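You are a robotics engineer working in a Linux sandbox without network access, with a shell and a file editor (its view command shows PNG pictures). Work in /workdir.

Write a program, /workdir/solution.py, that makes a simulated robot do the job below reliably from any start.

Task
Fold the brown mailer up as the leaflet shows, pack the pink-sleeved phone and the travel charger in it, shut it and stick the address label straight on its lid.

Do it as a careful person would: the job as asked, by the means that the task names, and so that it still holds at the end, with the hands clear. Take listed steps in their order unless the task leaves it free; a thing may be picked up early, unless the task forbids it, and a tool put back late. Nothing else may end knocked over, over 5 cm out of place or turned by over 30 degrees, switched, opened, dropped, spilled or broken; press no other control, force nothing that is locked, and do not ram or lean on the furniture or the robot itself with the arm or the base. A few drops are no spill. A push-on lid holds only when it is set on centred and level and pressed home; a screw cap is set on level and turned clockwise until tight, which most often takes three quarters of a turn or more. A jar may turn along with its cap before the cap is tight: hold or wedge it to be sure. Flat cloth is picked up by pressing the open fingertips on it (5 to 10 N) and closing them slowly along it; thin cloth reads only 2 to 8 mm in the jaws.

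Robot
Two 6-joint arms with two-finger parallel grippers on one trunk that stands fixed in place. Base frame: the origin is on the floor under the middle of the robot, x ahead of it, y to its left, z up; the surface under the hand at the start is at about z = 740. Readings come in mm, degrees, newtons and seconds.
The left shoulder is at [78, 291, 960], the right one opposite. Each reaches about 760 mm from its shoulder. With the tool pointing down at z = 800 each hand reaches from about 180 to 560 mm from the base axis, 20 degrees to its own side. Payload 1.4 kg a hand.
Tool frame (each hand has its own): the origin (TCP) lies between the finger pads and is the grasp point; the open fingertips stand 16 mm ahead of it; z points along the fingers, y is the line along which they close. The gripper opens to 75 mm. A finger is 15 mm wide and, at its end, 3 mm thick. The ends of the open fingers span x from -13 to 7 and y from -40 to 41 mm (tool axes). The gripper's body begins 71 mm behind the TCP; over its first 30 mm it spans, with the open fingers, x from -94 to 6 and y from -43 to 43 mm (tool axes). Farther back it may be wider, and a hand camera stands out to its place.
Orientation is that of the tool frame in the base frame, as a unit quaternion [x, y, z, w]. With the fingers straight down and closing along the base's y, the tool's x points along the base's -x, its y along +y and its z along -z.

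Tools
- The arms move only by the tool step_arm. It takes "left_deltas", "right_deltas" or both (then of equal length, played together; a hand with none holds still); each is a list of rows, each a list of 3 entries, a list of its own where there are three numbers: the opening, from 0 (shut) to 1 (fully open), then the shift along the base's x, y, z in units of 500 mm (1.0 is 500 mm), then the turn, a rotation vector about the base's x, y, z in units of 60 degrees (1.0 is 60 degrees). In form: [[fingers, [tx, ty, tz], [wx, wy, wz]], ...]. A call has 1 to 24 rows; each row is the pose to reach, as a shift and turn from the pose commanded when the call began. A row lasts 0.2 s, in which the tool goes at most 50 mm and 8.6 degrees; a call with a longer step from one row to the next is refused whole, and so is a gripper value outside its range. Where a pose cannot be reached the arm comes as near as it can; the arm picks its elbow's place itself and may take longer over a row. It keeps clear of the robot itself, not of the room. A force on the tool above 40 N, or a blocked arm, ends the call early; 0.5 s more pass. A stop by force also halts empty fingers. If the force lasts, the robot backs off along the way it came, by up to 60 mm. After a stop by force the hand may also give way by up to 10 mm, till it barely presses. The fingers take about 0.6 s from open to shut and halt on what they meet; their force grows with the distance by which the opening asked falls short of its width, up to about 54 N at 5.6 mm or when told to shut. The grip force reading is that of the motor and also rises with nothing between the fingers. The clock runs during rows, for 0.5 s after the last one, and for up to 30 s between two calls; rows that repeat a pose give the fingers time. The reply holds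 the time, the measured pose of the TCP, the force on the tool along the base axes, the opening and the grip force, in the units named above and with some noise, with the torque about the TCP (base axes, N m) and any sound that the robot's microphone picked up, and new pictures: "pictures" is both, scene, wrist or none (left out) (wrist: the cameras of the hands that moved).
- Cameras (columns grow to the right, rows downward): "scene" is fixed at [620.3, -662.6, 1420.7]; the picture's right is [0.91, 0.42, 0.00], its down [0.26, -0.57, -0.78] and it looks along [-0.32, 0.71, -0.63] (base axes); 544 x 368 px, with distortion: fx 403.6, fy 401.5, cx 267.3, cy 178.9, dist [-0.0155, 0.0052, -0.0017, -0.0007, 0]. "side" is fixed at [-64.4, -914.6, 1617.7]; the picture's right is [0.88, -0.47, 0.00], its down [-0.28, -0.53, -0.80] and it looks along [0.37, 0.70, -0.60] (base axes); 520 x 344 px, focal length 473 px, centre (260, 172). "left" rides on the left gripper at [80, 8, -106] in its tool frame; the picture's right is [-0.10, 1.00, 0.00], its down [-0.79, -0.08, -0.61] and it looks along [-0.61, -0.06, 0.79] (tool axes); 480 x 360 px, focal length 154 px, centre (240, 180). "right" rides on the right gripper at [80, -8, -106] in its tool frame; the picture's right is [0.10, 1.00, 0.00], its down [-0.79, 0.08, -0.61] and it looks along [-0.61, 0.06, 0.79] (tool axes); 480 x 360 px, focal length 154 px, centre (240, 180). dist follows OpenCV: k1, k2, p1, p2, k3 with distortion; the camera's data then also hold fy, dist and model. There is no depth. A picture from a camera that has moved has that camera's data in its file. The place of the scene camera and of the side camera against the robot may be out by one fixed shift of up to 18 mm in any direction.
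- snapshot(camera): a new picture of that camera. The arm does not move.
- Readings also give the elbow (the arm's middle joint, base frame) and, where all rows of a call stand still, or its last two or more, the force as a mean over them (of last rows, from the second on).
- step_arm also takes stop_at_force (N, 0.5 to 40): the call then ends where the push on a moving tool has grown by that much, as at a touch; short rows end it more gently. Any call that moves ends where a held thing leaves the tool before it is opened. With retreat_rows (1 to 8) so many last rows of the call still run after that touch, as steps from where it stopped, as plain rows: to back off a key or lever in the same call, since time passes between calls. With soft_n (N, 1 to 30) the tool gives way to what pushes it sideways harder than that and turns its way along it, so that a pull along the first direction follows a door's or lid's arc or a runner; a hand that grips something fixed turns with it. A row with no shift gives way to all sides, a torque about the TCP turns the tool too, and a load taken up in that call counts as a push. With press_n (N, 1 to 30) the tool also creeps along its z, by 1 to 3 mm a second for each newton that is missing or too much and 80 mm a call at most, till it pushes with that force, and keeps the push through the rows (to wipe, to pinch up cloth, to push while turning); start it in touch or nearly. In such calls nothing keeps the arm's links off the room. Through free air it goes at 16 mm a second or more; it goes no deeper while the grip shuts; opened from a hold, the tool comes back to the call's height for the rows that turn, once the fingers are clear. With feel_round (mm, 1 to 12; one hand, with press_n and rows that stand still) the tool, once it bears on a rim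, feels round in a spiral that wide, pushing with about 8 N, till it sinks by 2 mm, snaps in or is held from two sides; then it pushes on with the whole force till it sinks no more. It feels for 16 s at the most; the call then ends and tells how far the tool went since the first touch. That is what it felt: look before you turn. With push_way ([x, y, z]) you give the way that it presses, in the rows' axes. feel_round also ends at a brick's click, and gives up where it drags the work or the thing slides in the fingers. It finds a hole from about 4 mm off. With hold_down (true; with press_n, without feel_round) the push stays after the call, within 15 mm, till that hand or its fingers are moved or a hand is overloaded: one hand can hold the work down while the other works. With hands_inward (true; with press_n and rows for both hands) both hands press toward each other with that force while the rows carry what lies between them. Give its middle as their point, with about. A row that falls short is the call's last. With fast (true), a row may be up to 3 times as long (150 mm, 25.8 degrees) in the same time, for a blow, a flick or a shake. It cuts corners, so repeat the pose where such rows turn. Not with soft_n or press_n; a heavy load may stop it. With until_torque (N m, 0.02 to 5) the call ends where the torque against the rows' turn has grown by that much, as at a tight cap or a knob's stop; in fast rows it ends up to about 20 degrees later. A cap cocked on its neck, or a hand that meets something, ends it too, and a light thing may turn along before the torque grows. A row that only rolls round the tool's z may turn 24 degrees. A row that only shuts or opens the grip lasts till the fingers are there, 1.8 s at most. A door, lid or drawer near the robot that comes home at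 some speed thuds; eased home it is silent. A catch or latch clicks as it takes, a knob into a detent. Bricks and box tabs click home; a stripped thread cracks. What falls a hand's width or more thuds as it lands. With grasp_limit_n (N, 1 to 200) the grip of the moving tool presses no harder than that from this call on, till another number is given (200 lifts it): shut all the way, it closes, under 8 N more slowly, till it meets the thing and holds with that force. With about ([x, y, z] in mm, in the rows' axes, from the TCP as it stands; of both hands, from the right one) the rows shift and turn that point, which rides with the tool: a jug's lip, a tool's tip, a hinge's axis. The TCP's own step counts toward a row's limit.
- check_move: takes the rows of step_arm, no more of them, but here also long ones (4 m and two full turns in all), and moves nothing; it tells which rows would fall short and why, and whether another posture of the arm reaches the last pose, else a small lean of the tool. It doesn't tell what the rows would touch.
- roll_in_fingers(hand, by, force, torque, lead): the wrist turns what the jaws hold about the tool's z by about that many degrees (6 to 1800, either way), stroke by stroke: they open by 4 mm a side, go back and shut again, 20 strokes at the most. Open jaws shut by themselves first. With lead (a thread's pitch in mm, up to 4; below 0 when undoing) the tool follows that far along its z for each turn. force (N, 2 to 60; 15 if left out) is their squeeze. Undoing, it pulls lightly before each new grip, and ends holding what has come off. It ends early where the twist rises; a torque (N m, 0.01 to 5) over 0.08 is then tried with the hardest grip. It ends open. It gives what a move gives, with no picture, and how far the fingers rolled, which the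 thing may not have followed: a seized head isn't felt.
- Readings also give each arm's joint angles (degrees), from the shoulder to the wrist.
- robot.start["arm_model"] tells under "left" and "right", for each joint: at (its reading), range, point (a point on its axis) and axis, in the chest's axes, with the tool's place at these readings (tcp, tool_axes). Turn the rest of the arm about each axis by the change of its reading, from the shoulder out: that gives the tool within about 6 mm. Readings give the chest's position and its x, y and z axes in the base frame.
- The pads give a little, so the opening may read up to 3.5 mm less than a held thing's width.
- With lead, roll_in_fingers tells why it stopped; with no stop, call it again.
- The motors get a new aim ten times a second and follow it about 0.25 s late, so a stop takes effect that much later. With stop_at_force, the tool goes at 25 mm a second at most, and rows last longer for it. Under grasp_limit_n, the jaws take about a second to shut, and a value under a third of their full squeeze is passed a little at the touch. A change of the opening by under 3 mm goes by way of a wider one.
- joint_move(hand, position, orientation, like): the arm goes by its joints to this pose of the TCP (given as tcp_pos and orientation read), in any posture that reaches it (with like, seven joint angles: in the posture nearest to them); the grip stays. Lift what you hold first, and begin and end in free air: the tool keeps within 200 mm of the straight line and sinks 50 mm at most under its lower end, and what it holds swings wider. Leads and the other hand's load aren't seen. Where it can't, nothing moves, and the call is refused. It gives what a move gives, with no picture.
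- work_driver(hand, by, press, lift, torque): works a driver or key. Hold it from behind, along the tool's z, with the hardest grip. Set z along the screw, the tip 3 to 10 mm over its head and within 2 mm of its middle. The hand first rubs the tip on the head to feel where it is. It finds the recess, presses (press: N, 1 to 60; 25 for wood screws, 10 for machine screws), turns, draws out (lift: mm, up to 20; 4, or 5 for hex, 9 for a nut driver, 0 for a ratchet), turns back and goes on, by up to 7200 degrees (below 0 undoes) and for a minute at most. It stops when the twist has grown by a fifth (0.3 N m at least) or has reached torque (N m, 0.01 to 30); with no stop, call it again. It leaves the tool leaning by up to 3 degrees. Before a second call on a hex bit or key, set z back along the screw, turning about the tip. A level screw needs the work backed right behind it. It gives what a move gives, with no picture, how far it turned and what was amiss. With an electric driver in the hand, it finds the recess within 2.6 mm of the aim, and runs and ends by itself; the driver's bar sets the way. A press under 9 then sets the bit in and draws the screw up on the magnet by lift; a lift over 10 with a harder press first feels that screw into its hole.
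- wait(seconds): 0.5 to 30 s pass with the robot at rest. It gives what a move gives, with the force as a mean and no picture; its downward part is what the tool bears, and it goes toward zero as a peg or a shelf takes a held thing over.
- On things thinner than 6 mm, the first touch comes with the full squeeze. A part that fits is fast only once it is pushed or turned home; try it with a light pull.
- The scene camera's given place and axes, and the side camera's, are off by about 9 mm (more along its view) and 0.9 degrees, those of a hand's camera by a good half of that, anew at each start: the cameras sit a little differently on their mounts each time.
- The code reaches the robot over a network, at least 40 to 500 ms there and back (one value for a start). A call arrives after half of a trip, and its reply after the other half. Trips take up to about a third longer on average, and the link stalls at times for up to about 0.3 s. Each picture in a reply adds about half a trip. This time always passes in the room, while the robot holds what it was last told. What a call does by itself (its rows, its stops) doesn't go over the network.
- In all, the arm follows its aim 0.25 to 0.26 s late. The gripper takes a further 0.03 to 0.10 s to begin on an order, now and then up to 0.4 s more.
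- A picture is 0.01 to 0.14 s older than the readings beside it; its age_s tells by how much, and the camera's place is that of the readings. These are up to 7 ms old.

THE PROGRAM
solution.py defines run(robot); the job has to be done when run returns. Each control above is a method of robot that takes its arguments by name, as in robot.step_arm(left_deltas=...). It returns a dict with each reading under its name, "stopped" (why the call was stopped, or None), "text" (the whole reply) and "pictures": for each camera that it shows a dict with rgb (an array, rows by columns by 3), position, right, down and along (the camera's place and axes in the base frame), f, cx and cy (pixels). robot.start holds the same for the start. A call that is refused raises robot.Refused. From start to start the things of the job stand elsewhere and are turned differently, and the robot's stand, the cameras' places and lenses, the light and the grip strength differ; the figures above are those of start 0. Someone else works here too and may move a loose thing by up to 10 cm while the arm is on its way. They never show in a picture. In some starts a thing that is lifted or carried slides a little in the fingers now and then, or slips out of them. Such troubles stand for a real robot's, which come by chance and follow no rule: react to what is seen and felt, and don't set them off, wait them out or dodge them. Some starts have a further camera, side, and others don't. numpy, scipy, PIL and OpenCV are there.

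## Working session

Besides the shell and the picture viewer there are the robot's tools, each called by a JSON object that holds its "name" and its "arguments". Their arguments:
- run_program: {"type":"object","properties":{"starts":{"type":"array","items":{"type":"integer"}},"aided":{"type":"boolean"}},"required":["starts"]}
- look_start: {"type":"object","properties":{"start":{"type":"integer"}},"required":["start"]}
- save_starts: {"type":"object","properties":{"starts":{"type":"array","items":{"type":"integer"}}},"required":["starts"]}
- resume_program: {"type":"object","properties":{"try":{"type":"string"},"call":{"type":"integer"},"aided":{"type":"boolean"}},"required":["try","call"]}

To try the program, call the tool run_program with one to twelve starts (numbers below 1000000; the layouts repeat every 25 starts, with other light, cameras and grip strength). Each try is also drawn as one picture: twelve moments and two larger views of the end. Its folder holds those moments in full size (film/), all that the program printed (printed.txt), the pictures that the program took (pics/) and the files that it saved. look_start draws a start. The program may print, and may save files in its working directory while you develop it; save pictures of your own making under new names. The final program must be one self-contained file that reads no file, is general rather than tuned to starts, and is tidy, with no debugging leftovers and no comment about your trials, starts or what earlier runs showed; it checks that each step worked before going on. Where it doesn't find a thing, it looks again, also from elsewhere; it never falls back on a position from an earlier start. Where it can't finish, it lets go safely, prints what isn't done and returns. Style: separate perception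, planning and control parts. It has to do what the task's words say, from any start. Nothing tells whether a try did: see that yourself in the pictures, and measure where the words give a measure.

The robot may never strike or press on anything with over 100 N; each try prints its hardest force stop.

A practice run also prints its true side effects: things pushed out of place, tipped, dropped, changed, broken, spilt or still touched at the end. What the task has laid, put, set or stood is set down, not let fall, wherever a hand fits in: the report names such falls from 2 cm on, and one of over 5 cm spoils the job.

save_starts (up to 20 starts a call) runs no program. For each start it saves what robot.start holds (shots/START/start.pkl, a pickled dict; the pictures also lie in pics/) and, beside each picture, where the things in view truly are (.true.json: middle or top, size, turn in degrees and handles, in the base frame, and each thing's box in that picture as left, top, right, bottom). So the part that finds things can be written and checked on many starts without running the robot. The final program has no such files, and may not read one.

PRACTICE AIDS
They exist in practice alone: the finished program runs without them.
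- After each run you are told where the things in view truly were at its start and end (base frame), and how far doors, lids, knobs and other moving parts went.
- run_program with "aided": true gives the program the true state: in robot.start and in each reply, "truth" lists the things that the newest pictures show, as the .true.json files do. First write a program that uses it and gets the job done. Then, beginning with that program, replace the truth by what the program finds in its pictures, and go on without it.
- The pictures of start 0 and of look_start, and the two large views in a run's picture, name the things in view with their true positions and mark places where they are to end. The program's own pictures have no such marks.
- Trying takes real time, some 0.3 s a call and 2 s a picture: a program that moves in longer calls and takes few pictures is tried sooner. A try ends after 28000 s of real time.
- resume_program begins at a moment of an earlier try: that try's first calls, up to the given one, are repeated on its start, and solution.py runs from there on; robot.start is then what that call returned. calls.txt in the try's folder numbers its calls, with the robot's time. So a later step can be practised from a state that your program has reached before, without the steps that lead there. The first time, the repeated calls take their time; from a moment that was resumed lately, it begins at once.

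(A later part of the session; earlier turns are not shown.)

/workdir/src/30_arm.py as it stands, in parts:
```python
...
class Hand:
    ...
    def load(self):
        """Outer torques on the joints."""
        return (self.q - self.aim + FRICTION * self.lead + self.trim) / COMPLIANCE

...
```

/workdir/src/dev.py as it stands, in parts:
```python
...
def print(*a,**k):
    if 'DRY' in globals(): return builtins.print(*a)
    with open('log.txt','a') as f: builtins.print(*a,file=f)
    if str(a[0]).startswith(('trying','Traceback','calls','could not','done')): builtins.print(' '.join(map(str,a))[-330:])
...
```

```bash
cd /workdir && cat src/30_arm.py; cat src/dev.py
```

```text
# ============================================================================ arm control

JOINTS = [0, 1, 3, 4, 5, 6]                                     # the third reading is a fixed joint
COMPLIANCE = np.array([0.72, 0.72, 0.72, 5.4, 5.4, 5.4])        # motor control, degrees per N m
FLEX = np.array([0.05, 0.05, 0.05, 0.75, 0.75, 0.75])           # beyond the motor, degrees per N m
SAG = np.array([0.0, 0.13, 0.05, 0.9, 0.85, 0.0])               # the same under the gripper's own weight
FRICTION = np.array([0.18, 0.45, 0.42, 0.28, 0.3, 0.3])         # degrees by which a joint trails
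TIP = shift(4.5, 0, 17.5)                                       # between the fingertips, in the tool frame
OPEN = 75.0
FAST, BRISK, SLOW = 40.0, 15.0, 5.0                             # mm per row

Stop = namedtuple("Stop", "pose gap step push", defaults=(None, FAST, (0, 0, 0)))
Stop.__doc__ = "A fingertip pose to reach, the opening, the pace, and the force (N) to exert there."


class Trouble(Exception):
    """A step did not go as planned."""


class OutOfReach(Trouble):
    """A hand could not get to a pose."""


def raised(stop, height):
    return stop._replace(pose=shift(0, 0, height) @ stop.pose)


def backed(stop, distance):
    """The stop moved back along the fingers."""
    return stop._replace(pose=stop.pose @ shift(0, 0, -distance))


def blend(a, b, share):
    pose = turn(share * turn_of(b @ inv(a))) @ a
    pose[:3, 3] = a[:3, 3] + share * (b[:3, 3] - a[:3, 3])
    return pose


def difference(a, b):
    """Shift and turn that lead from pose b to pose a."""
    return np.concatenate([a[:3, 3] - b[:3, 3], turn_of(a @ inv(b))])


class Arm:
    """Kinematics of one arm, both as its motors read them and as calibrated."""

    SLACK = np.array([3.0] * 6 + [20, 20, 6, 0.4, 1.2, 1.5] + [5, 5, 6, 0.5, 0.4, 0.4])

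    def __init__(self, hand, start):
        model = start["arm_model"][hand]
        chest = shift(*start["chest position"])
        chest[:3, :3] = Rotation.from_matrix(np.transpose(start["chest axes"])).as_matrix()
        self.hand = hand
        self.zero = np.array(model["at"])[JOINTS]
        self.limits = np.array(model["range"])[JOINTS].T
        self.points = apply(chest, np.array(model["point"])[JOINTS])
        self.axes = unit(np.array(model["axis"])[JOINTS]) @ chest[:3, :3].T
        self.tool = shift(*model["tcp"])
        self.tool[:3, :3] = Rotation.from_matrix(np.transpose(model["tool_axes"])).as_matrix()
        self.tool = chest @ self.tool
        self.set_errors(np.zeros(18))

    def set_errors(self, errors):
        """Joint offsets, the error of the arm's foot and that of the camera's mount."""
        self.errors = errors
        self.foot = nudge(errors[6:12], self.points[0])
        self.mount = nudge(errors[12:], np.zeros(3))

    def chain(self, q):
        """Tool pose as read, with each joint's place and axis."""
        pose, points, axes = np.eye(4), np.empty((6, 3)), np.empty((6, 3))
        for k in range(6):
            points[k], axes[k] = pose[:3, :3] @ self.points[k] + pose[:3, 3], pose[:3, :3] @ self.axes[k]
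            step = turn(self.axes[k] * (q[k] - self.zero[k]))
            step[:3, 3] = self.points[k] - step[:3, :3] @ self.points[k]
            pose = pose @ step
        return pose @ self.tool, points, axes

    def levers(self, q):
        """Joint torques (N m) per newton on the fingertip, one row for each joint."""
        pose, points, axes = self.chain(q)
        return np.cross(axes, (pose @ TIP)[:3, 3] - points) / 1000

    def tip(self, q, load=0.0):
        """True fingertip pose at these motor angles, with `load` as outer torques on the joints."""
        pose, points, axes = self.chain(q)
        weight = np.cross(axes, apply(pose, (0, 0, -80)) - points)[:, 2] * -0.008
        return self.foot @ self.chain(q + self.errors[:6] + SAG * weight + FLEX * load)[0] @ TIP

    def camera(self, q, read, load=0.0):
        """True pose of the hand's camera, given its pose as read."""
        return self.tip(q, load) @ inv(self.chain(q)[0] @ TIP) @ read @ self.mount

    def solve(self, goal, q, forward=None):
        """Motor angles near q that give this fingertip pose, and how far they miss it."""
        forward = forward or self.tip
        for _ in range(25):
            miss = difference(goal, forward(q))
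            if np.abs(miss).max() < 0.05:
                break
            pose, points, axes = self.chain(q)
            slope = np.vstack([np.radians(np.cross(axes, (pose @ TIP)[:3, 3] - points)).T, axes.T])
            change = np.linalg.solve(slope.T @ slope + 0.002 * np.eye(6), slope.T @ miss)
            q = np.clip(q + change * min(1, 30 / np.abs(change).max()), *self.limits)
        return q, np.abs(miss).max()

    def reach(self, goal, q):
        """Like solve, but with the wrist free to turn the other way round."""
        seeds = [q] + [np.r_[q[:3], 30, 90, roll] for roll in (-90, 0, 90)]
        for seed in seeds:
            found, miss = self.solve(goal, seed)
            if miss < 1:
                break
        return found, miss

    def calibrate(self, sightings, fingertips):
        """Fit the errors to camera poses found in pictures and to the fingertips seen in them.

        A sighting is (motor angles, camera pose as read, view with the pose found, its covariance).
        """
        q, read, view, _ = sightings[0]
        nominal = inv(self.chain(q)[0]) @ read
        floor = np.diag([0.6 ** 2] * 3 + [0.2 ** 2] * 3)
        weights = [np.linalg.cholesky(np.linalg.inv(cover + floor)).T for *_, cover in sightings]

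        def misses(errors):
            self.set_errors(errors)
            out = []
            for (q, read, view, _), weight in zip(sightings, weights):
                change = view.pose @ inv(self.camera(q, read))
                out.append(weight @ np.concatenate([apply(change, view.pivot) - view.pivot, turn_of(change)]))
            return np.array(out)

        def residuals(errors):
            seen = misses(errors).ravel()
            tips = (view.project(SEEN_FINGERTIPS, nominal @ self.mount) - fingertips) / 0.5
            return np.concatenate([seen, tips.ravel(), errors / self.SLACK])

        errors = self.errors
        for loss in ("soft_l1", "cauchy"):
            errors = least_squares(residuals, errors, loss=loss, f_scale=2.0, x_scale=self.SLACK, ftol=1e-4).x
        return np.sqrt(np.mean(misses(errors) ** 2, axis=1))


class Hand:
    """What one arm was told and what it reads."""

    def __init__(self, name, start):
        self.name, self.arm = name, Arm(name, start)
        self.read(start)
        self.opening = self.gap
        self.forget_aim()

    def read(self, reply):
        pose = shift(*reply[f"{self.name}_tcp_pos"])
        pose[:3, :3] = Rotation.from_quat(reply[f"{self.name}_orientation"]).as_matrix()
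        q = np.array(reply[f"{self.name}_joint angles"])[JOINTS]
        self.q = self.arm.solve(pose @ TIP, q, lambda a: self.arm.chain(a)[0] @ TIP)[0]
        self.gap, self.grip = reply[f"{self.name}_finger_gap"], reply[f"{self.name}_grip_force"]

    def forget_aim(self):
        """Take the motors' aim to be where they stand, which is only roughly so."""
        self.aim, self.plan, self.lead, self.trim = self.q.copy(), self.q.copy(), np.zeros(6), np.zeros(6)
        self.goal, self.push, self.astray = self.arm.tip(self.q), np.zeros(3), True

    @property
    def load(self):
        """Outer torques on the joints."""
        return (self.q - self.aim + FRICTION * self.lead + self.trim) / COMPLIANCE

    @property
    def pose(self):
        return self.arm.tip(self.q, self.load)

    @property
    def place(self):
        return self.pose[:3, 3]

    @property
    def lag(self):
        return np.linalg.norm(self.place - self.goal[:3, 3])

    @property
    def force(self):
        """Force that the fingertip exerts, from how far the joints trail their aim."""
        weight = COMPLIANCE / FRICTION
        return -np.linalg.lstsq(self.arm.levers(self.q) * weight[:, None], self.load * weight, rcond=None)[0]

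    def rows(self, stops):
        """Aims and openings, row by row, that lead through these stops."""
        rows, goal, push, plan, lead, opening = [], self.goal, self.push, self.plan, self.lead, self.opening
        if any(stop.step >= FAST for stop in stops):
            self.trim = np.zeros(6)
        for stop in stops:
            way = difference(stop.pose, goal)
            travel = np.linalg.norm(way[:3]) + 4 * np.linalg.norm(stop.push - push)
            count = int(max(1, np.ceil(travel / stop.step), np.ceil(np.linalg.norm(way[3:]) / 7)))
            for share in np.arange(1, count + 1) / count:
                force = push + share * (stop.push - push)
                torque = self.arm.levers(plan) @ force
                q, miss = self.arm.solve(blend(goal, stop.pose, share), plan, lambda a: self.arm.tip(a, -torque))
                if miss > 3:
                    raise Trouble(f"the {self.name} hand cannot reach {np.round(stop.pose[:3, 3])}")
                lead, plan = np.clip(lead + (q - plan) / 0.1, -1, 1), q
                aim = np.clip(q + FRICTION * lead + self.trim + COMPLIANCE * torque, *self.arm.limits)
                gap = opening if stop.gap is None else opening + share * (stop.gap - opening)
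                strain = np.linalg.norm(difference(self.arm.chain(aim)[0], self.arm.chain(q)[0])[:3])
                straining = strain > 75 and np.linalg.norm(stop.push) > np.linalg.norm(push)
                rows += self.bridge(rows[-1][0] if rows else self.aim, aim, gap, SLOW if straining else 48)
            goal, push, opening = stop.pose, np.array(stop.push, float), rows[-1][1]
        return rows, (goal, push, plan, lead)

    def bridge(self, last, aim, gap, stride):
        """Rows that lead from one aim to the next in steps that the robot accepts."""
        leap = difference(self.arm.chain(aim)[0], self.arm.chain(last)[0])
        parts = int(max(np.linalg.norm(leap[:3]) / stride, np.linalg.norm(leap[3:]) / 8.3)) + 1
        return [(last + (aim - last) * (k + 1) / parts, gap) for k in range(parts)]

    def resume(self, rows):
        """Rows that take up these again after a halt, which put the motors' aim where they stand."""
        self.aim, self.astray = self.q.copy(), True
        return self.bridge(self.aim, *rows[0], SLOW) + rows[1:]

    def deltas(self, rows):
        start = self.arm.chain(self.aim)[0]
        ways = [difference(self.arm.chain(aim)[0], start) for aim, _ in rows]
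        return [[float(np.clip(gap / OPEN, 0, 1)), (way[:3] / 500).tolist(), (way[3:] / 60).tolist()]
                for way, (_, gap) in zip(ways, rows)]


class Rig:
    """Both hands and the cameras."""

    def __init__(self, robot):
        self.robot = robot
        self.hands = {name: Hand(name, robot.start) for name in HANDS}
        self.clicks = 0

    def __getitem__(self, name):
        return self.hands[name]

    def _take(self, reply):
        for hand in self.hands.values():
            hand.read(reply)
        self.clicks += reply["text"].count("click")
        return reply

    def move(self, paths, carrying=False):
        """Lead each hand named in `paths` through its stop or list of stops."""
        plans = {name: self[name].rows([s] if isinstance(s, Stop) else s) for name, s in paths.items()}
        tracks = {name: rows for name, (rows, _) in plans.items()}
        while tracks:
            tracks = self._play(tracks, carrying)
        for name, (_, end) in plans.items():
            hand = self[name]
            hand.goal, hand.push, hand.plan, hand.lead = end

    def _play(self, tracks, carrying):
        """Run as many rows as one call takes and return the rest.

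        Both arms halt when something leaves the fingers. That is trouble only while carrying.
        """
        count = min(24, max(map(len, tracks.values())))
        part = {name: (rows + rows[-1:] * count)[:count] for name, rows in tracks.items()}
        try:
            reply = self._take(self.robot.step_arm(**{f"{name}_deltas": self[name].deltas(rows) for name, rows in part.items()}))
        except self.robot.Refused as refusal:
            raise Trouble(f"a move was refused: {refusal}") from refusal
        for name, rows in part.items():
            self[name].aim, self[name].opening = rows[-1]
        lost = re.search(r"row (\d+).*held thing left", reply["text"])
        if lost and not carrying:
            rest = {name: rows[int(lost.group(1)):] or rows[-1:] for name, rows in tracks.items()}
            return {name: hand.resume(rest.get(name, [(hand.aim, hand.opening)])) for name, hand in self.hands.items()}
        if reply["stopped"] or "short" in reply["text"] or "reach" in reply["text"]:
            for name in HANDS if reply["stopped"] else part:
                self[name].forget_aim()
            raise Trouble(reply["stopped"]) if reply["stopped"] else OutOfReach("a hand fell short of its goal")
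        return {name: rows[count:] for name, rows in tracks.items() if rows[count:]}

    def anchor(self, name):
        """In free air: give the motors an aim that is known exactly."""
        hand = self[name]
        pose = hand.arm.chain(hand.q)[0]
        with suppress(self.robot.Refused):
            reply = self.robot.joint_move(hand=name, position=pose[:3, 3].tolist(),
                                          orientation=Rotation.from_matrix(pose[:3, :3]).as_quat().tolist())
            hand.forget_aim()
            hand.astray = False
            self._take(reply)

    def settle(self, *names, within=1.2):
        """In free air: make up for what the joints' friction left undone."""
        for _ in range(3):
            off = [self[name] for name in names if self[name].lag > within]
            for hand in off:
                short = hand.plan - hand.q
                onward = (hand.aim - hand.q) * np.sign(short) > 0.6 * FRICTION
                needed = np.abs(short) > 0.06
                hand.trim = np.where(needed, np.where(onward, hand.trim + short, 0), hand.trim)
                hand.lead = np.where(needed & ~onward, np.sign(short), hand.lead)
            if off:
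                self.move({hand.name: Stop(hand.goal, step=SLOW) for hand in off})

    def look(self, name):
        """A new picture of one camera, or None if the robot has no such camera."""
        try:
            picture = self.robot.snapshot(camera=name)["pictures"][name]
        except self.robot.Refused:
            return None
        view = View(name, picture)
        if name in HANDS:
            hand = self[name]
            view.read, view.q = view.pose, hand.q
            view.pose = hand.arm.camera(hand.q, view.read, hand.load)
            view.pivot, view.slack = hand.place, np.array([1.2] * 3 + [0.3] * 3)
        return view


import pickle, base64, zlib, time
np.set_printoptions(precision=1,suppress=True,linewidth=200)
QUIET=()
import builtins,sys as _sys
def print(*a,**k):
    if 'DRY' in globals(): return builtins.print(*a)
    with open('log.txt','a') as f: builtins.print(*a,file=f)
    if str(a[0]).startswith(('trying','Traceback','calls','could not','done')): builtins.print(' '.join(map(str,a))[-330:])
class Spy:
    def __init__(s,robot):
        s.r=robot;s.start=robot.start;s.Refused=robot.Refused;s.log=[];s.truth={};s.n=N0;s.tag='';s.rig=None;s.shown={};s.all=False;s.note('start',{},robot.start)
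    def note(s,f,k,o):
        for t in (o.get('truth') or []): s.truth[t['name']]=t;t['n']=s.n
        s.log.append(dict(f=f,n=s.n,tag=s.tag,o=o))
    def __getattr__(s,f):
        def call(**k):
            s.n+=1;o=getattr(s.r,f)(**k);s.note(f,k,o)
            extra=[l for l in o['text'].split('\n') if l and not l.startswith(('stops so','t:','left_','right_','chest','left joints','right joints','truth','picture'))]
            if extra and f!='snapshot': print('  #%d'%s.n,f,' / '.join(extra)[:220])
            return o
        return call
    def box(s):
        b=s.truth['brown mailer'];return [*b['centre'][:2],b['yaw']]
    def angles(s):
        sh=lambda n:''.join(w[0] for w in n.split()[2:]) if n!='brown mailer lid' else 'lid'
        b=s.truth.get('brown mailer',{})
        w='%.0f,%.0f,%.0f %.0f t%s '%(*b['centre'],b['yaw'],b.get('tilt'));old=s.shown.get('box');s.shown['box']=w
        return (w if w!=old else '')+' '.join('%s=%.0f'%(sh(n),t['now']) for n,t in s.truth.items() if 'now' in t and t.get('n')==s.n and (s.all and abs(t['now'])>2 or abs(t['now']-s.shown.get(n,0))>1.5) and not s.shown.update({n:t['now']}))
def checkpoint(job,name):
    r=job.rig.robot;job.rig.robot=None
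    def plain(x):
        if isinstance(x,Kind): return ('@K',x.name)
        if isinstance(x,dict): return {plain(k):plain(v) for k,v in x.items()}
        if isinstance(x,Table): return ('@','Table',dict(x.__dict__,room=np.minimum(x.room,255).astype(np.uint8)))
        if type(x).__module__==Rig.__module__ and hasattr(x,'__dict__') and not isinstance(x,tuple): return ('@',type(x).__name__,plain(x.__dict__))
        return x
    pickle.dump(dict(n=r.n,job=plain(job),truth=r.truth),open(f'cp_{name}.pkl','wb'));job.rig.robot=r
    print('CP',name,r.n)
def restore(spy,state=None):
    def build(x):
        if isinstance(x,dict): return {build(k):build(v) for k,v in x.items()}
        if isinstance(x,tuple) and len(x)==2 and isinstance(x[0],str) and x[0]=='@K': return globals()[x[1].upper()]
        if isinstance(x,tuple) and len(x)==3 and isinstance(x[0],str) and x[0]=='@':
            o=object.__new__(globals()[x[1]]);o.__dict__.update(build(x[2]));return o
        return x
    d=pickle.loads(state or zlib.decompress(base64.b64decode(STATE)));job=build(d['job']);job.rig.robot=spy;spy.truth=d['truth']
    job.rig.clicks=0;job.locked=set()
    for h in job.rig.hands.values(): h.astray=True;h.grip=0
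    if getattr(job,'table',None): job.table.room=job.table.room.astype(np.float32)
    if not hasattr(job,'feeder'): t=spy.truth['label feeder'];job.feeder=on_table(*t['centre'][:2],t['yaw']);job.things={};job.table=None
    return job
def tell(job,tag,*names,pic=None):
    r=job.rig.robot;r.tag=tag
    if QUIET and tag not in QUIET: return
    r.all=bool(pic)
    if pic: [r.snapshot(camera=c) for c in pic.split()]
    B=inv(job.mailer.pose);s=tag
    for h in names:
        H=job.rig[h];s+=f' {h[0]}{apply(B,H.place)} e{B[:3,:3]@(H.place-H.goal[:3,3])} F{B[:3,:3]@H.force} g{H.gap:.0f}'
    x=''
    for sd in ('left','right'):
        o,p,q=[r.truth.get(f'brown mailer {sd} {n}',{}).get('now',0) for n in ('outer wall','wall top','inner wall')]
        if o+p+q>230 and names and names[0]==sd and tag in ('squeezed','eased','open','p5','p18'): x+=' TAB u%.2f z%.2f'%(98.2+58.1*cosd(o)+6.8*cosd(o+p)+59*cosd(o+p+q),1.5+58.1*sind(o)+6.8*sind(o+p)+59*sind(o+p+q))
    print(' '.join(s.replace('[ ','[').split()),'|',r.angles()+x)
    r.log[-1]['tips']={h:(job.rig[h].pose,job.rig[h].gap) for h in HANDS}
NAMES={'front':'front wall','back':'back wall','lid':'lid','tuck':'tuck flap'}
for sd,w in SIDE_HAND.items(): NAMES.update({('front_ear',sd):w+' front ear',('back_ear',sd):w+' back ear',('wing',sd):w+' lid wing',('outer',sd):w+' outer wall',('top',sd):w+' wall top',('inner',sd):w+' inner wall'})
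def tell_fit(job,fit):
    r=job.rig.robot;m=fit.model;s='FIT#%d %s in%d sh%.2f fo%.2f '%(r.n,m.place,fit.inliers,fit.share,fit.found);r.log[-1]['fit']=(m.place.copy(),dict(m.folds),job.mailer.place.copy(),dict(job.mailer.folds))
    if r.truth: s+='d%s '%(m.place-r.box())
    for k,a in m.folds.items():
        t=r.truth.get('brown mailer '+NAMES[k],{}).get('now',a)
        if abs(a-t)>4 or abs(a-job.mailer.folds[k])>7: s+='%s=%.0f(%.0f) '%(''.join(w[0] for w in NAMES[k].split()),a,t)
    print(' '.join(s.split()))
def steps(job,first,last=99):
    for k,(name,step) in enumerate(Job.STEPS):
        if first<=k<=last: print('==',name,'t=%.0f'%(time.time()-T0));ok=any(job.attempt(name,step) for _ in range(2));assert ok;checkpoint(job,str(k))
T0=time.time()
def cheat(job):
    job.mailer.place[:]=job.rig.robot.box()
def sync(job,*hands):
    if 'DRY' in globals(): return
    for h in hands or HANDS: job.rig.anchor(h)
    job.rig.robot.snapshot(camera='scene');cheat(job)
def run(robot):
    global STATE,N0
    if STATES: q=np.r_[np.array(robot.start['left_joint angles'])[JOINTS],np.array(robot.start['right_joint angles'])[JOINTS]];STATE,N0,_=min(STATES,key=lambda s:np.abs(q-s[2]).sum())
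    spy=Spy(robot);t=time.time()
    try: experiment(restore(spy) if STATE else Job(spy),spy)
    except Exception:
        import traceback;e=_sys.exc_info();print('Traceback',*[f'{f.name}:{f.lineno}' for f in traceback.extract_tb(e[2])],repr(e[1]))
    pickle.dump(spy.log,open('log.pkl','wb'));print('calls',spy.n,'real %.0f'%(time.time()-t))
```

```bash
cd /workdir && cat src/50_bench.py; cat t63.py; python3 t63.py 81 | head -80
```

```text
# ============================================================================ the bench

class Bench:
    """What is known about the things, how to find them, and how to get a hand about among them."""

    def __init__(self, robot):
        self.rig = Rig(robot)
        self.mailer = Mailer((400, 0, FACING_ROBOT))
        self.things = {}
        self.barred = []        # fingertip poses below which the left hand turned out not to reach
        self.locked = set()     # sides whose walls are pressed home
        self.table = self.feeder = self.scene_pose = None

    def at(self, side, *where, gap=None, step=FAST, push=(0, 0, 0), **turns):
        """A stop for the hand on this side, given in the mailer's frame (see stance)."""
        pose = self.mailer.pose
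        force = pose[:3, :3] @ (side * push[0], push[1], push[2])
        return Stop(pose @ stance(side, *where, **turns), gap, step, force)

    def router(self, side, gap=None):
        hand, other = self.rig[SIDE_HAND[side]], self.rig[SIDE_HAND[-side]]
        slabs = [Slab(frame, PANELS[name].outline, CARD) for name, frame in self.mailer.frames().items()]
        if self.feeder is not None:
            slabs.append(block(self.feeder @ shift(0, -12, 0), FEEDER_SIZE[0], FEEDER_SIZE[1] + 24, FEEDER_SIZE[2]))
        return Router(hand, other, slabs, max(hand.gap, gap or 0), rz(FACING_ROBOT)[:3, :3] * (side, 1, 1))

    def travel(self, side, stop, *then, **options):
        """Bring a hand to a stop through free air, round whatever is in the way, and on through further stops."""
        if self.rig[SIDE_HAND[side]].astray:
            self.rig.anchor(SIDE_HAND[side])
        router = self.router(side, stop.gap)
        way = [stop._replace(pose=pose) for pose in router.route(stop.pose)]
        if router.lack > 3: print('   tight route', side, round(router.lack)) #dev
        self.rig.move({SIDE_HAND[side]: way + list(then)}, **options)

    def leeway(self, side, poses):
        """Degrees that the joints have to spare in these fingertip poses; less if the robot's stand is near."""
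        hand = self.rig[SIDE_HAND[side]]
        q, least = hand.plan, np.inf
        for pose in poses:
            q, miss = hand.arm.reach(pose, q)
            if miss > 1:
                return -np.inf
            centres, radii = balls(hand.arm, q, OPEN)
            least = min(least, np.abs(q - hand.arm.limits).min(), np.min(ROBOT_STAND.distance(centres) - radii) + 8)
        return least

    def park(self, *sides, y=None):
        """Bring hands to where they see the mailer and are out of its way, as it lies or once it lies at y."""
        y = np.clip(self.mailer.place[1] if y is None else y, -60, 170)
        for side in sides:
            pose = on_table(400, y, FACING_ROBOT) @ stance(side, 210, -40, 150, 10, 5, 10)
            hand = self.rig[SIDE_HAND[side]]
            if hand.astray or np.abs(difference(pose, hand.goal)).max() > 20:
                self.travel(side, Stop(pose))

    def back_off(self):
        """After trouble: let go of the card and draw both hands back, up and apart."""
        def let_go(side, here):
            return [here] + [here._replace(gap=max(self.rig[SIDE_HAND[side]].gap, 26))] * 2

        def withdraw(side, here):
            return backed(here, 30)

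        def part(side, here):
            return here._replace(pose=shift(0, -25 * side, 50) @ here.pose)

        for stage in (let_go, withdraw, part):
            for side, name in SIDE_HAND.items():
                with suppress(Trouble):
                    self.rig.move({name: stage(side, Stop(self.rig[name].pose, None, BRISK))})
        for name in HANDS:
            self.rig.anchor(name)

    def lookouts(self, side):
        """Views of one hand's half of the table from one place after another."""
        for x, out, pitch in LOOKOUTS:
            self.travel(side, Stop(on_table(x, 0, FACING_ROBOT) @ stance(side, out, 0, 240, 0, pitch), OPEN))
            yield self.rig.look(SIDE_HAND[side])

    def search(self, kind, views=()):
        """Find the phone, the charger or the label in these views, or else from the lookouts."""
        side = 1 if kind is LABEL else -1
        for view in chain(views, self.lookouts(side), self.lookouts(-side)):
            fit = find_thing(view, kind)
            if fit:
                self.things[kind] = fit.model
                print('   found', kind.name, fit.model.place, fit.inliers, round(fit.score, 2)) #dev
                return fit.model
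        raise Trouble(f"the {kind.name} is nowhere to be seen")

    def search_mailer(self):
        """Find the mailer wherever it lies: with the fixed camera, or else from the lookouts."""
        scene = self.rig.look("scene")
        if self.scene_pose is not None:
            scene.pose, scene.slack = self.scene_pose, scene.slack / 10
        for view in chain([scene], self.lookouts(-1), self.lookouts(1)):
            fit = find_mailer(view, self.mailer)
            if fit:
                self.mailer = fit.model
                print('   found mailer', view.name, fit.model.place, fit.inliers) #dev
                return
        raise Trouble("the mailer is nowhere to be seen")

    def inspect(self, *choices):
        """Look at the mailer from both sides: where it lies, and which of each list of folds it shows."""
        for _ in range(3):
            self.park(-1, 1)
            views = [self.rig.look(name) for name in HANDS]
            fit = read_mailer(views, self.mailer, choices)
            tell_fit(self, fit) #dev
            if fit.inliers > 90 and fit.share > 0.7:
                self.mailer = fit.model
                return views
            self.search_mailer()
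        raise Trouble("the mailer does not look as it should")

    def note_feeder(self, label):
        self.feeder = on_table(*label.place) @ shift(0, FEEDER_BEHIND, 0)

    def survey(self):
        """Find the things, learn each arm's errors from its views of the flat blank, and map the table."""
        x, out, pitch = LOOKOUTS[0]
        self.rig.move({name: Stop(on_table(x, 0, FACING_ROBOT) @ stance(side, out, 0, 240, 0, pitch), OPEN)
                       for side, name in SIDE_HAND.items()})
        for _ in range(3):
            self.search_mailer()
            views = self.calibrate(1) + self.calibrate(-1)
            self.centre_on_arms(views)
            high = [next(self.lookouts(side)) for side in SIDE_HAND]
            fits = [Fit([view], self.mailer, (10, 10, 3)) for view in high]
            print('   check', [(f.model.place - self.mailer.place, f.inliers) for f in fits]) #dev
            if all(fit.inliers > 80 and np.abs(fit.model.place - self.mailer.place).max() < 5 for fit in fits):
                break
        else:
            raise Trouble("the arms' views of the blank do not agree")
        self.note_feeder(self.search(LABEL, high[1:]))
        goods = [self.search(kind, high[:1]) for kind in (PHONE, CHARGER)]
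        scene = self.rig.look("scene")
        if align(scene, self.mailer) is not None:
            self.scene_pose = scene.pose
            views.append(scene)
        self.table = Table(views + high, self.mailer, goods)

    def calibrate(self, side):
        """Learn one arm's errors from its views of the flat blank; returns those views."""
        hand, sightings = self.rig[SIDE_HAND[side]], []

        def sight(view):
            covariance = align(view, self.mailer) if view.name == hand.name else None
            if covariance is not None:
                sightings.append((view.q, view.read, view, covariance))
            return view

        overviews = map(sight, self.lookouts(side))
        if self.feeder is None:
            self.note_feeder(self.search(LABEL, overviews))
        else:
            next(overviews)
        middle = on_table(400, np.clip(work_line(self.feeder), -40, 50), FACING_ROBOT)
        for where in CALIBRATION_STANCES:
            self.travel(side, Stop(middle @ stance(side, *where), OPEN))
            sight(self.rig.look(hand.name))
        views = [view for _, _, view, _ in sightings]
        if len(views) >= 5:
            misses = hand.arm.calibrate(sightings, find_fingertips(views))
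            hand.goal = hand.arm.tip(hand.plan)
            print('   misses', misses, hand.arm.errors) #dev
        self.travel(side, Stop(on_table(340, 0, FACING_ROBOT) @ stance(side, 210, 0, 240, 0, 14)))
        return views

    def centre_on_arms(self, views):
        """Shift all that is known so that the arms, not the fixed camera, stand where they are said to."""
        offset = np.mean([hand.arm.errors[6:8] for hand in self.rig.hands.values()], axis=0)
        back = shift(*-offset, 0)
        self.mailer.place[:2] -= offset
        self.feeder = back @ self.feeder
        for hand in self.rig.hands.values():
            hand.arm.set_errors(hand.arm.errors - np.r_[np.zeros(6), offset, np.zeros(10)])
            hand.goal = back @ hand.goal
        for view in views:
            view.pose = back @ view.pose
import sys,glob,pickle,numpy as np
for d in sorted(glob.glob(f'runs/{int(sys.argv[1]):03d}_start*')):
    L=pickle.load(open(d+'/log.pkl','rb'));s=d[14:]+':';k=0
    for i,e in enumerate(L[:-1]):
        if 'tips' in e and L[i+1]['tag']=='eased' and k<14:
            o=e['o'];p=[x for x in L[:i] if 'tips' in x][-1]['o'];h=min(('left','right'),key=lambda h:abs(o[h+'_finger_gap']-7));k+=1
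            s+=' [%s g%.1f N%.0f(%.0f) dz%.0f%s]'%(h[0],o[h+'_finger_gap'],o[h+'_grip_force'],p[h+'_grip_force'],p[h+'_tcp_pos'][2]-o[h+'_tcp_pos'][2],' C' if 'click' in o['text'] else '')
    print(s)
0: [l g9.4 N9(7) dz22 C] [r g8.5 N34(3) dz-2] [r g8.9 N29(28) dz4] [r g8.6 N28(28) dz4] [r g8.5 N27(27) dz4] [r g9.3 N10(9) dz18] [r g9.2 N16(8) dz11] [r g8.8 N21(21) dz3] [r g8.4 N26(25) dz4]
1: [l g8.8 N34(16) dz22 C] [r g9.3 N10(9) dz25 C]
10: [l g9.3 N9(9) dz24 C] [r g8.7 N26(25) dz5 C]
11: [l g9.3 N12(11) dz19 C] [r g8.8 N31(1) dz-1] [r g8.9 N36(12) dz5] [r g9.4 N12(11) dz22 C]
12: [l g8.8 N28(28) dz8] [l g8.9 N20(19) dz9] [l g9.2 N20(19) dz9] [l g8.8 N26(26) dz8] [l g9.1 N9(9) dz24] [l g8.6 N27(26) dz8] [l g9.2 N19(17) dz9] [l g8.4 N27(27) dz8] [l g8.7 N30(30) dz7] [l g8.4 N28(27) dz7] [l g8.9 N21(20) dz8] [l g8.6 N26(26) dz8]
23: [l g9.2 N12(11) dz20 C] [r g8.6 N35(1) dz-2] [r g8.5 N24(24) dz5] [r g9.2 N9(9) dz25 C]
24: [l g9.6 N11(8) dz20 C] [r g9.4 N15(9) dz21 C]
3: [l g9.2 N9(9) dz24 C] [r g8.6 N40(3) dz-2] [r g9.2 N14(12) dz23 C]
4: [l g9.3 N8(8) dz25 C] [r g8.6 N32(2) dz-2] [r g8.7 N28(26) dz8 C]
6: [l g8.8 N27(26) dz5] [l g8.8 N25(25) dz6] [l g8.5 N28(28) dz5] [l g8.5 N26(26) dz6] [l g8.5 N32(3) dz-1] [l g8.6 N27(27) dz4] [l g8.9 N31(1) dz-12] [l g8.6 N33(0) dz-15]
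7: [l g8.6 N30(8) dz10 C] [r g9.1 N25(23) dz6 C]
9: [l g9.1 N11(10) dz22 C] [r g9.1 N10(9) dz25 C]
```

```bash
cd /workdir && cat > t68.py <<'EOF'
import sys,glob,pickle,numpy as np
run,start=sys.argv[1:3]
L=pickle.load(open(f'runs/{int(run):03d}_start{start}/log.pkl','rb'))
on=0
for i,e in enumerate(L):
    if e['tag']=='near': on=1
    if e['tag'] in('p5',): on=0
    if on and e['f']=='step_arm' and e['tag'] in ('near','squeezed','eased','open'):
        o=e['o'];print(e['n'],e['tag'],'t%.1f'%o['t'],*['%s g%.1f N%.0f z%.1f'%(h[0],o[h+'_finger_gap'],o[h+'_grip_force'],o[h+'_tcp_pos'][2]) for h in ('left','right')],'C'*o['text'].count('click'))
EOF
python3 t68.py 81 0 | head -60; cat src/x39.py; grep -n "^==\|squeezed\|eased\|^open\|near" runs/081_start0/log.txt | cut -c1-200 | head -50
```

```text
295 near t667.9 l g17.5 N1 z779.1 r g0.0 N42 z759.2 
296 near t669.8 l g9.4 N7 z780.7 r g0.0 N42 z758.3 
297 squeezed t673.5 l g9.4 N9 z758.4 r g0.0 N42 z758.2 CC
298 eased t675.5 l g14.3 N0 z763.6 r g0.0 N41 z758.2 
299 open t677.9 l g26.0 N0 z835.6 r g0.0 N42 z758.2 
301 open t681.2 l g26.0 N0 z905.9 r g0.0 N42 z758.2 
302 open t683.5 l g26.0 N0 z905.9 r g0.0 N42 z850.8 
304 open t688.8 l g26.0 N0 z906.0 r g0.0 N41 z905.8 
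307 open t693.9 l g0.1 N39 z826.6 r g0.0 N42 z905.8 
308 open t694.7 l g0.1 N39 z826.6 r g0.0 N42 z905.8 
309 open t695.5 l g0.1 N39 z829.5 r g0.0 N42 z905.8 
310 open t696.3 l g0.1 N39 z827.5 r g0.0 N42 z905.8 
311 open t698.5 l g0.1 N39 z816.1 r g0.0 N41 z905.7 
334 near t763.3 l g0.1 N39 z761.1 r g8.5 N34 z782.5 
335 eased t764.6 l g0.1 N39 z761.1 r g13.9 N2 z773.1 
336 open t767.7 l g0.1 N39 z761.3 r g8.9 N28 z777.4 
337 squeezed t771.3 l g0.1 N39 z761.0 r g8.9 N29 z773.2 
338 eased t773.1 l g0.1 N39 z761.0 r g14.0 N2 z774.9 
339 open t776.6 l g0.1 N39 z761.3 r g8.6 N28 z779.3 
340 squeezed t780.2 l g0.1 N39 z761.1 r g8.6 N28 z775.6 
341 eased t782.2 l g0.1 N39 z761.0 r g14.2 N1 z777.1 
342 open t785.4 l g0.1 N39 z761.3 r g8.5 N27 z780.1 
343 squeezed t789.1 l g0.1 N39 z761.1 r g8.5 N27 z776.3 
344 eased t791.1 l g0.1 N39 z761.0 r g14.2 N2 z774.9 
345 open t793.9 l g0.1 N40 z761.1 r g26.1 N0 z846.6 
347 open t797.0 l g0.1 N38 z761.1 r g26.1 N0 z906.6 
348 open t799.2 l g0.1 N39 z852.5 r g26.1 N0 z907.1 
350 open t804.5 l g0.1 N39 z909.8 r g26.1 N0 z907.3 
353 open t811.4 l g0.1 N39 z764.1 r g26.1 N0 z907.5 
354 open t814.6 l g0.1 N39 z758.9 r g26.1 N0 z907.8 
355 open t817.9 l g0.1 N39 z758.9 r g75.0 N0 z792.0 
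356 open t819.7 l g0.1 N39 z758.9 r g52.5 N1 z807.4 
361 near t829.7 l g0.1 N39 z760.8 r g9.2 N9 z775.2 
362 squeezed t833.4 l g0.1 N39 z760.7 r g9.3 N10 z757.3 
363 eased t835.2 l g0.1 N39 z760.6 r g14.2 N0 z760.6 
364 open t839.2 l g0.1 N39 z760.7 r g8.7 N8 z778.3 
365 squeezed t842.8 l g0.1 N39 z760.6 r g9.2 N16 z767.1 
366 eased t844.6 l g0.1 N38 z760.6 r g13.7 N2 z768.7 
367 open t848.0 l g0.1 N39 z760.7 r g8.7 N21 z777.3 
368 squeezed t851.8 l g0.1 N39 z760.6 r g8.8 N21 z773.9 
369 eased t853.6 l g0.1 N39 z760.6 r g14.0 N1 z766.1 
370 open t856.9 l g0.1 N39 z760.7 r g8.3 N25 z777.9 
371 squeezed t860.5 l g0.1 N39 z760.6 r g8.4 N26 z774.2 
372 eased t862.6 l g0.1 N39 z760.6 r g13.9 N1 z771.7 
373 open t865.0 l g0.1 N39 z760.8 r g25.9 N0 z843.8 
375 open t868.2 l g0.1 N38 z760.7 r g25.9 N0 z908.4 
376 open t870.4 l g0.1 N39 z851.4 r g25.9 N0 z908.4 
378 open t875.7 l g0.1 N38 z909.6 r g25.9 N0 z908.6 
381 open t878.0 l g25.7 N0 z911.2 r g25.9 N0 z908.7 
382 open t879.2 l g25.7 N0 z911.2 r g25.9 N0 z909.0 
383 open t880.4 l g25.7 N0 z941.9 r g25.9 N0 z909.0 
384 open t881.6 l g25.7 N0 z941.9 r g25.9 N0 z939.5 
385 open t883.0 l g25.7 N0 z992.0 r g25.9 N0 z939.4 
386 open t884.4 l g25.7 N0 z992.0 r g25.9 N0 z989.7 
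389 open t887.6 l g25.7 N0 z906.8 r g25.9 N0 z989.8 
390 open t889.4 l g25.7 N0 z906.7 r g25.9 N0 z906.3 
393 open t896.0 l g0.0 N42 z761.1 r g25.9 N0 z905.0 
394 open t898.8 l g0.0 N41 z758.9 r g25.9 N0 z904.9 
395 open t901.9 l g0.0 N42 z758.6 r g75.0 N0 z796.0 
396 open t903.8 l g0.0 N41 z758.6 r g63.5 N54 z803.2 
def experiment(job,r):
    steps(job,0,0)
    thing=job.things[CHARGER];grasp=next(g for g in grasps(CHARGER,LEANS) if job.can_grasp(thing,g))
    job.travel(-1,Stop(shift(0,0,70)@thing.pose@grasp,OPEN));job.look_again(CHARGER);thing=job.things[CHARGER]
    def cmd(*gaps,dz=0):
        o=r.step_arm(left_deltas=[[g/75,[0,0,dz*((i%2)*2-1 if i<len(gaps)-1 else 0)/500],[0,0,0]] for i,g in enumerate(gaps)])
        return '%.1f/%.0f(%.1fs)'%(o['left_finger_gap'],o['left_grip_force'],o['t']-T[0]),T.__setitem__(0,o['t'])
    T=[0]
    def seq(*calls,**k): print('  '.join(str(c)+'>'+cmd(*c,**k)[0] for c in calls))
    print('free')
    for g in (6,7,7.5,8,8.4,9,10): seq((14,4,4),(g,g))
    for g in (7.5,8): seq((14,4,4),(g,g,g,g),dz=0.5)
    seq((20,20),(19,19),(18,18),(17,17),(16,16),(17,17),(18,18))
    job.rig.move({'left':[Stop(shift(0,0,24)@thing.pose@grasp,OPEN,BRISK),Stop(thing.pose@grasp,None,SLOW),Stop(thing.pose@grasp,45,SLOW)]})
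    print('object');seq((45,45),(0,0,0),(45,45))
    w=28.5
    for rep in range(2):
        for g in (7,7.5,8,8.4,9,9.5): seq((14+w,4+w,4+w),(g+w,g+w))
    for g in (7,7.5,8,8.4,9,9.5): seq((14+w,4+w,4+w),(g+w,)*6,dz=0.5)
    print('from shut')
    for g in (7,7.5,8,8.4,7,7.5,8,8.4): seq((14+w,w,w),(g+w,g+w))
    print('from open')
    for g in (7,7.5,8,8.4,7,7.5,8,8.4): seq((16+w,16+w),(g+w,g+w))
    print('small')
    seq((14+w,4+w,4+w),(5+w,)*2,(6+w,)*2,(7+w,)*2,(8+w,)*2,(7+w,)*2,(6+w,)*2)
    seq((60,60))
1:== find the things t=0
11:== fold up the front wall t=190
56:== fold up the back wall t=408
89:== fold in the ears t=540
110:== fold the side walls t=685
119:near l[-86.2 -20.3 19.9] e[2.9 4.9 2.1] F[0.2 -0.4 -0.3] g30 | low=89 lwt=97 liw=58
121:squeezed l[-96. -19.1 22.9] e[-1.2 -1.1 -1.1] F[-0. -0.2 0.8] g9 | 398,63,742 -90 t0 bw=86 lwt=70 liw=110 TAB u91.91 z2.91
123:eased l[-95.3 -17.4 3. ] e[-0.5 0.6 -2. ] F[-0.2 -0.8 -13.9] g9 | 398,63,741 -90 t0 lwt=83 liw=97 TAB u91.86 z1.41
124:open l[-96.1 -16.5 6.1] e[-1.3 1.5 1.1] F[0.4 0.1 -0.8] g14 |  TAB u90.63 z1.54
134:near r[87.3 -19.4 25. ] e[-1.8 5.8 7.2] F[-0.8 -0.1 -2.5] g24 | rwt=98 riw=61
135:squeezed r[93.8 -17.8 27.5] e[-1. 0.2 3.5] F[0.3 0.1 -1. ] g8 | 399,64,741 -90 t0 rwt=69 riw=111 TAB u91.86 z3.06
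136:eased r[93.8 -17.8 27.5] e[-1. 0.2 3.5] F[0.3 0.1 -1. ] g8 |  TAB u91.86 z3.06
137:open r[91.9 -15.9 18.9] e[-2.9 2.1 13.9] F[-0.4 1. -5.7] g14 | rwt=71 riw=102 TAB u85.40 z3.25
138:squeezed r[94.5 -16.2 22.1] e[-0.3 1.8 -1.9] F[0.4 -0.5 1.3] g9 | 399,63,742 -90 t0 rwt=68 riw=112 TAB u91.91 z3.17
139:eased r[94.3 -16. 22.1] e[-0.5 2. 17.1] F[-1.1 1.5 -23.4] g9 | 398,63,741 -90 t0  TAB u91.87 z3.08
140:open r[92.8 -15.7 20.8] e[-2. 2.3 15.8] F[-0.8 1.2 -6.7] g14 | 399,63,741 -90 t0 rwt=71 riw=103 TAB u85.62 z3.24
141:squeezed r[94.8 -16.3 24.1] e[-0. 1.7 0.1] F[-0.1 -0.1 0.1] g9 | 398,62,742 -90 t0 rwt=68 riw=112 TAB u91.90 z3.14
142:eased r[94.7 -16.3 24.6] e[-0.1 1.7 19.6] F[-1.4 1.8 -24.7] g9 | 398,63,741 -90 t0  TAB u91.86 z3.05
143:open r[93.2 -16. 23.1] e[-1.6 2. 18.1] F[-1.1 1.5 -8. ] g14 | rwt=71 riw=103 TAB u85.51 z3.24
144:squeezed r[95.4 -15.3 25. ] e[0.6 2.7 1. ] F[-0.1 -0.3 -0.2] g8 | 398,62,742 -90 t0 rwt=68 riw=112 TAB u91.79 z3.12
145:eased r[95.4 -15.5 25.4] e[0.6 2.5 20.4] F[-1.5 1.9 -25.1] g8 | 398,62,741 -90 t0  TAB u91.85 z3.01
146:open r[94.1 -14.4 20.7] e[-0.7 3.6 15.7] F[-1.2 1.3 -7.1] g14 | rwt=71 riw=103 TAB u85.42 z3.24
151:near r[89.2 -22.5 17.4] e[0.1 2.7 -0.4] F[-0.6 -0.3 0.4] g26 | 396,61,741 -92 t0 row=90 rwt=44 riw=117
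152:squeezed r[97.2 -20.4 19.6] e[2.4 -2.4 -4.4] F[0.1 -0. 1.7] g9 | 396,60,742 -91 t0 rwt=59 riw=121 TAB u91.84 z4.06
153:eased r[96.6 -18. 5. ] e[1.8 -0. 0. ] F[ 0.1 -0.3 -15.6] g9 | 396,60,741 -91 t0 rwt=64 riw=116 TAB u91.89 z3.58
154:open r[95.1 -18.6 5.5] e[0.3 -0.6 0.5] F[0.2 -0.2 0.3] g14 | rwt=59 TAB u86.93 z4.37
155:squeezed r[96.3 -18.8 22.9] e[1.5 -0.8 -1.1] F[-0.1 0.2 0.3] g9 | 397,60,742 -91 t0 riw=121 TAB u91.39 z4.17
156:eased r[96.6 -16.8 15.5] e[1.8 1.2 10.5] F[-0.9 0.9 -20.7] g9 | 397,60,741 -91 t0 rwt=61 riw=118 TAB u91.81 z3.83
157:open r[94.1 -16.1 14.1] e[-0.7 1.9 9.1] F[-0.5 0.7 -3.9] g14 | 397,61,741 -91 t0 rwt=56 TAB u86.09 z4.71
158:squeezed r[96.5 -17. 21.9] e[1.7 1. -2.1] F[-0.1 -0.2 0.9] g9 | 397,60,742 -91 t0 rwt=58 riw=121 TAB u91.79 z4.14
159:eased r[96.3 -16.7 22.8] e[1.5 1.3 17.8] F[-1.4 1.6 -24.1] g9 | 397,60,741 -91 t0 rwt=60 riw=119 TAB u91.75 z3.91
160:open r[94.6 -15.6 11.4] e[-0.2 2.4 6.4] F[-0.4 0.3 -2.6] g14 | 397,61,741 -91 t0 rwt=56 TAB u86.99 z4.62
161:squeezed r[96.6 -17.3 22.5] e[1.8 0.7 -1.5] F[-0.2 -0. 0.4] g8 | 397,60,742 -91 t0 rwt=58 riw=122 TAB u91.81 z4.18
162:eased r[96.2 -17. 23.1] e[1.4 1. 18.1] F[-1.4 1.8 -24.3] g8 | 397,61,741 -91 t0 rwt=60 riw=120 TAB u91.78 z3.96
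163:open r[94.4 -15.7 17.4] e[-0.4 2.3 12.4] F[-0.8 0.8 -5.2] g14 | rwt=56 TAB u86.40 z4.71
169:near r[87.3 -20. 41.1] e[-1.8 5.2 23.3] F[-2.1 1.4 -11.2] g60 | rwt=6
174:near r[104. -20. 32.9] e[14.9 5.2 15.1] F[-3.5 -0.1 -7.9] g57 | row=62 rwt=-9 riw=126
```

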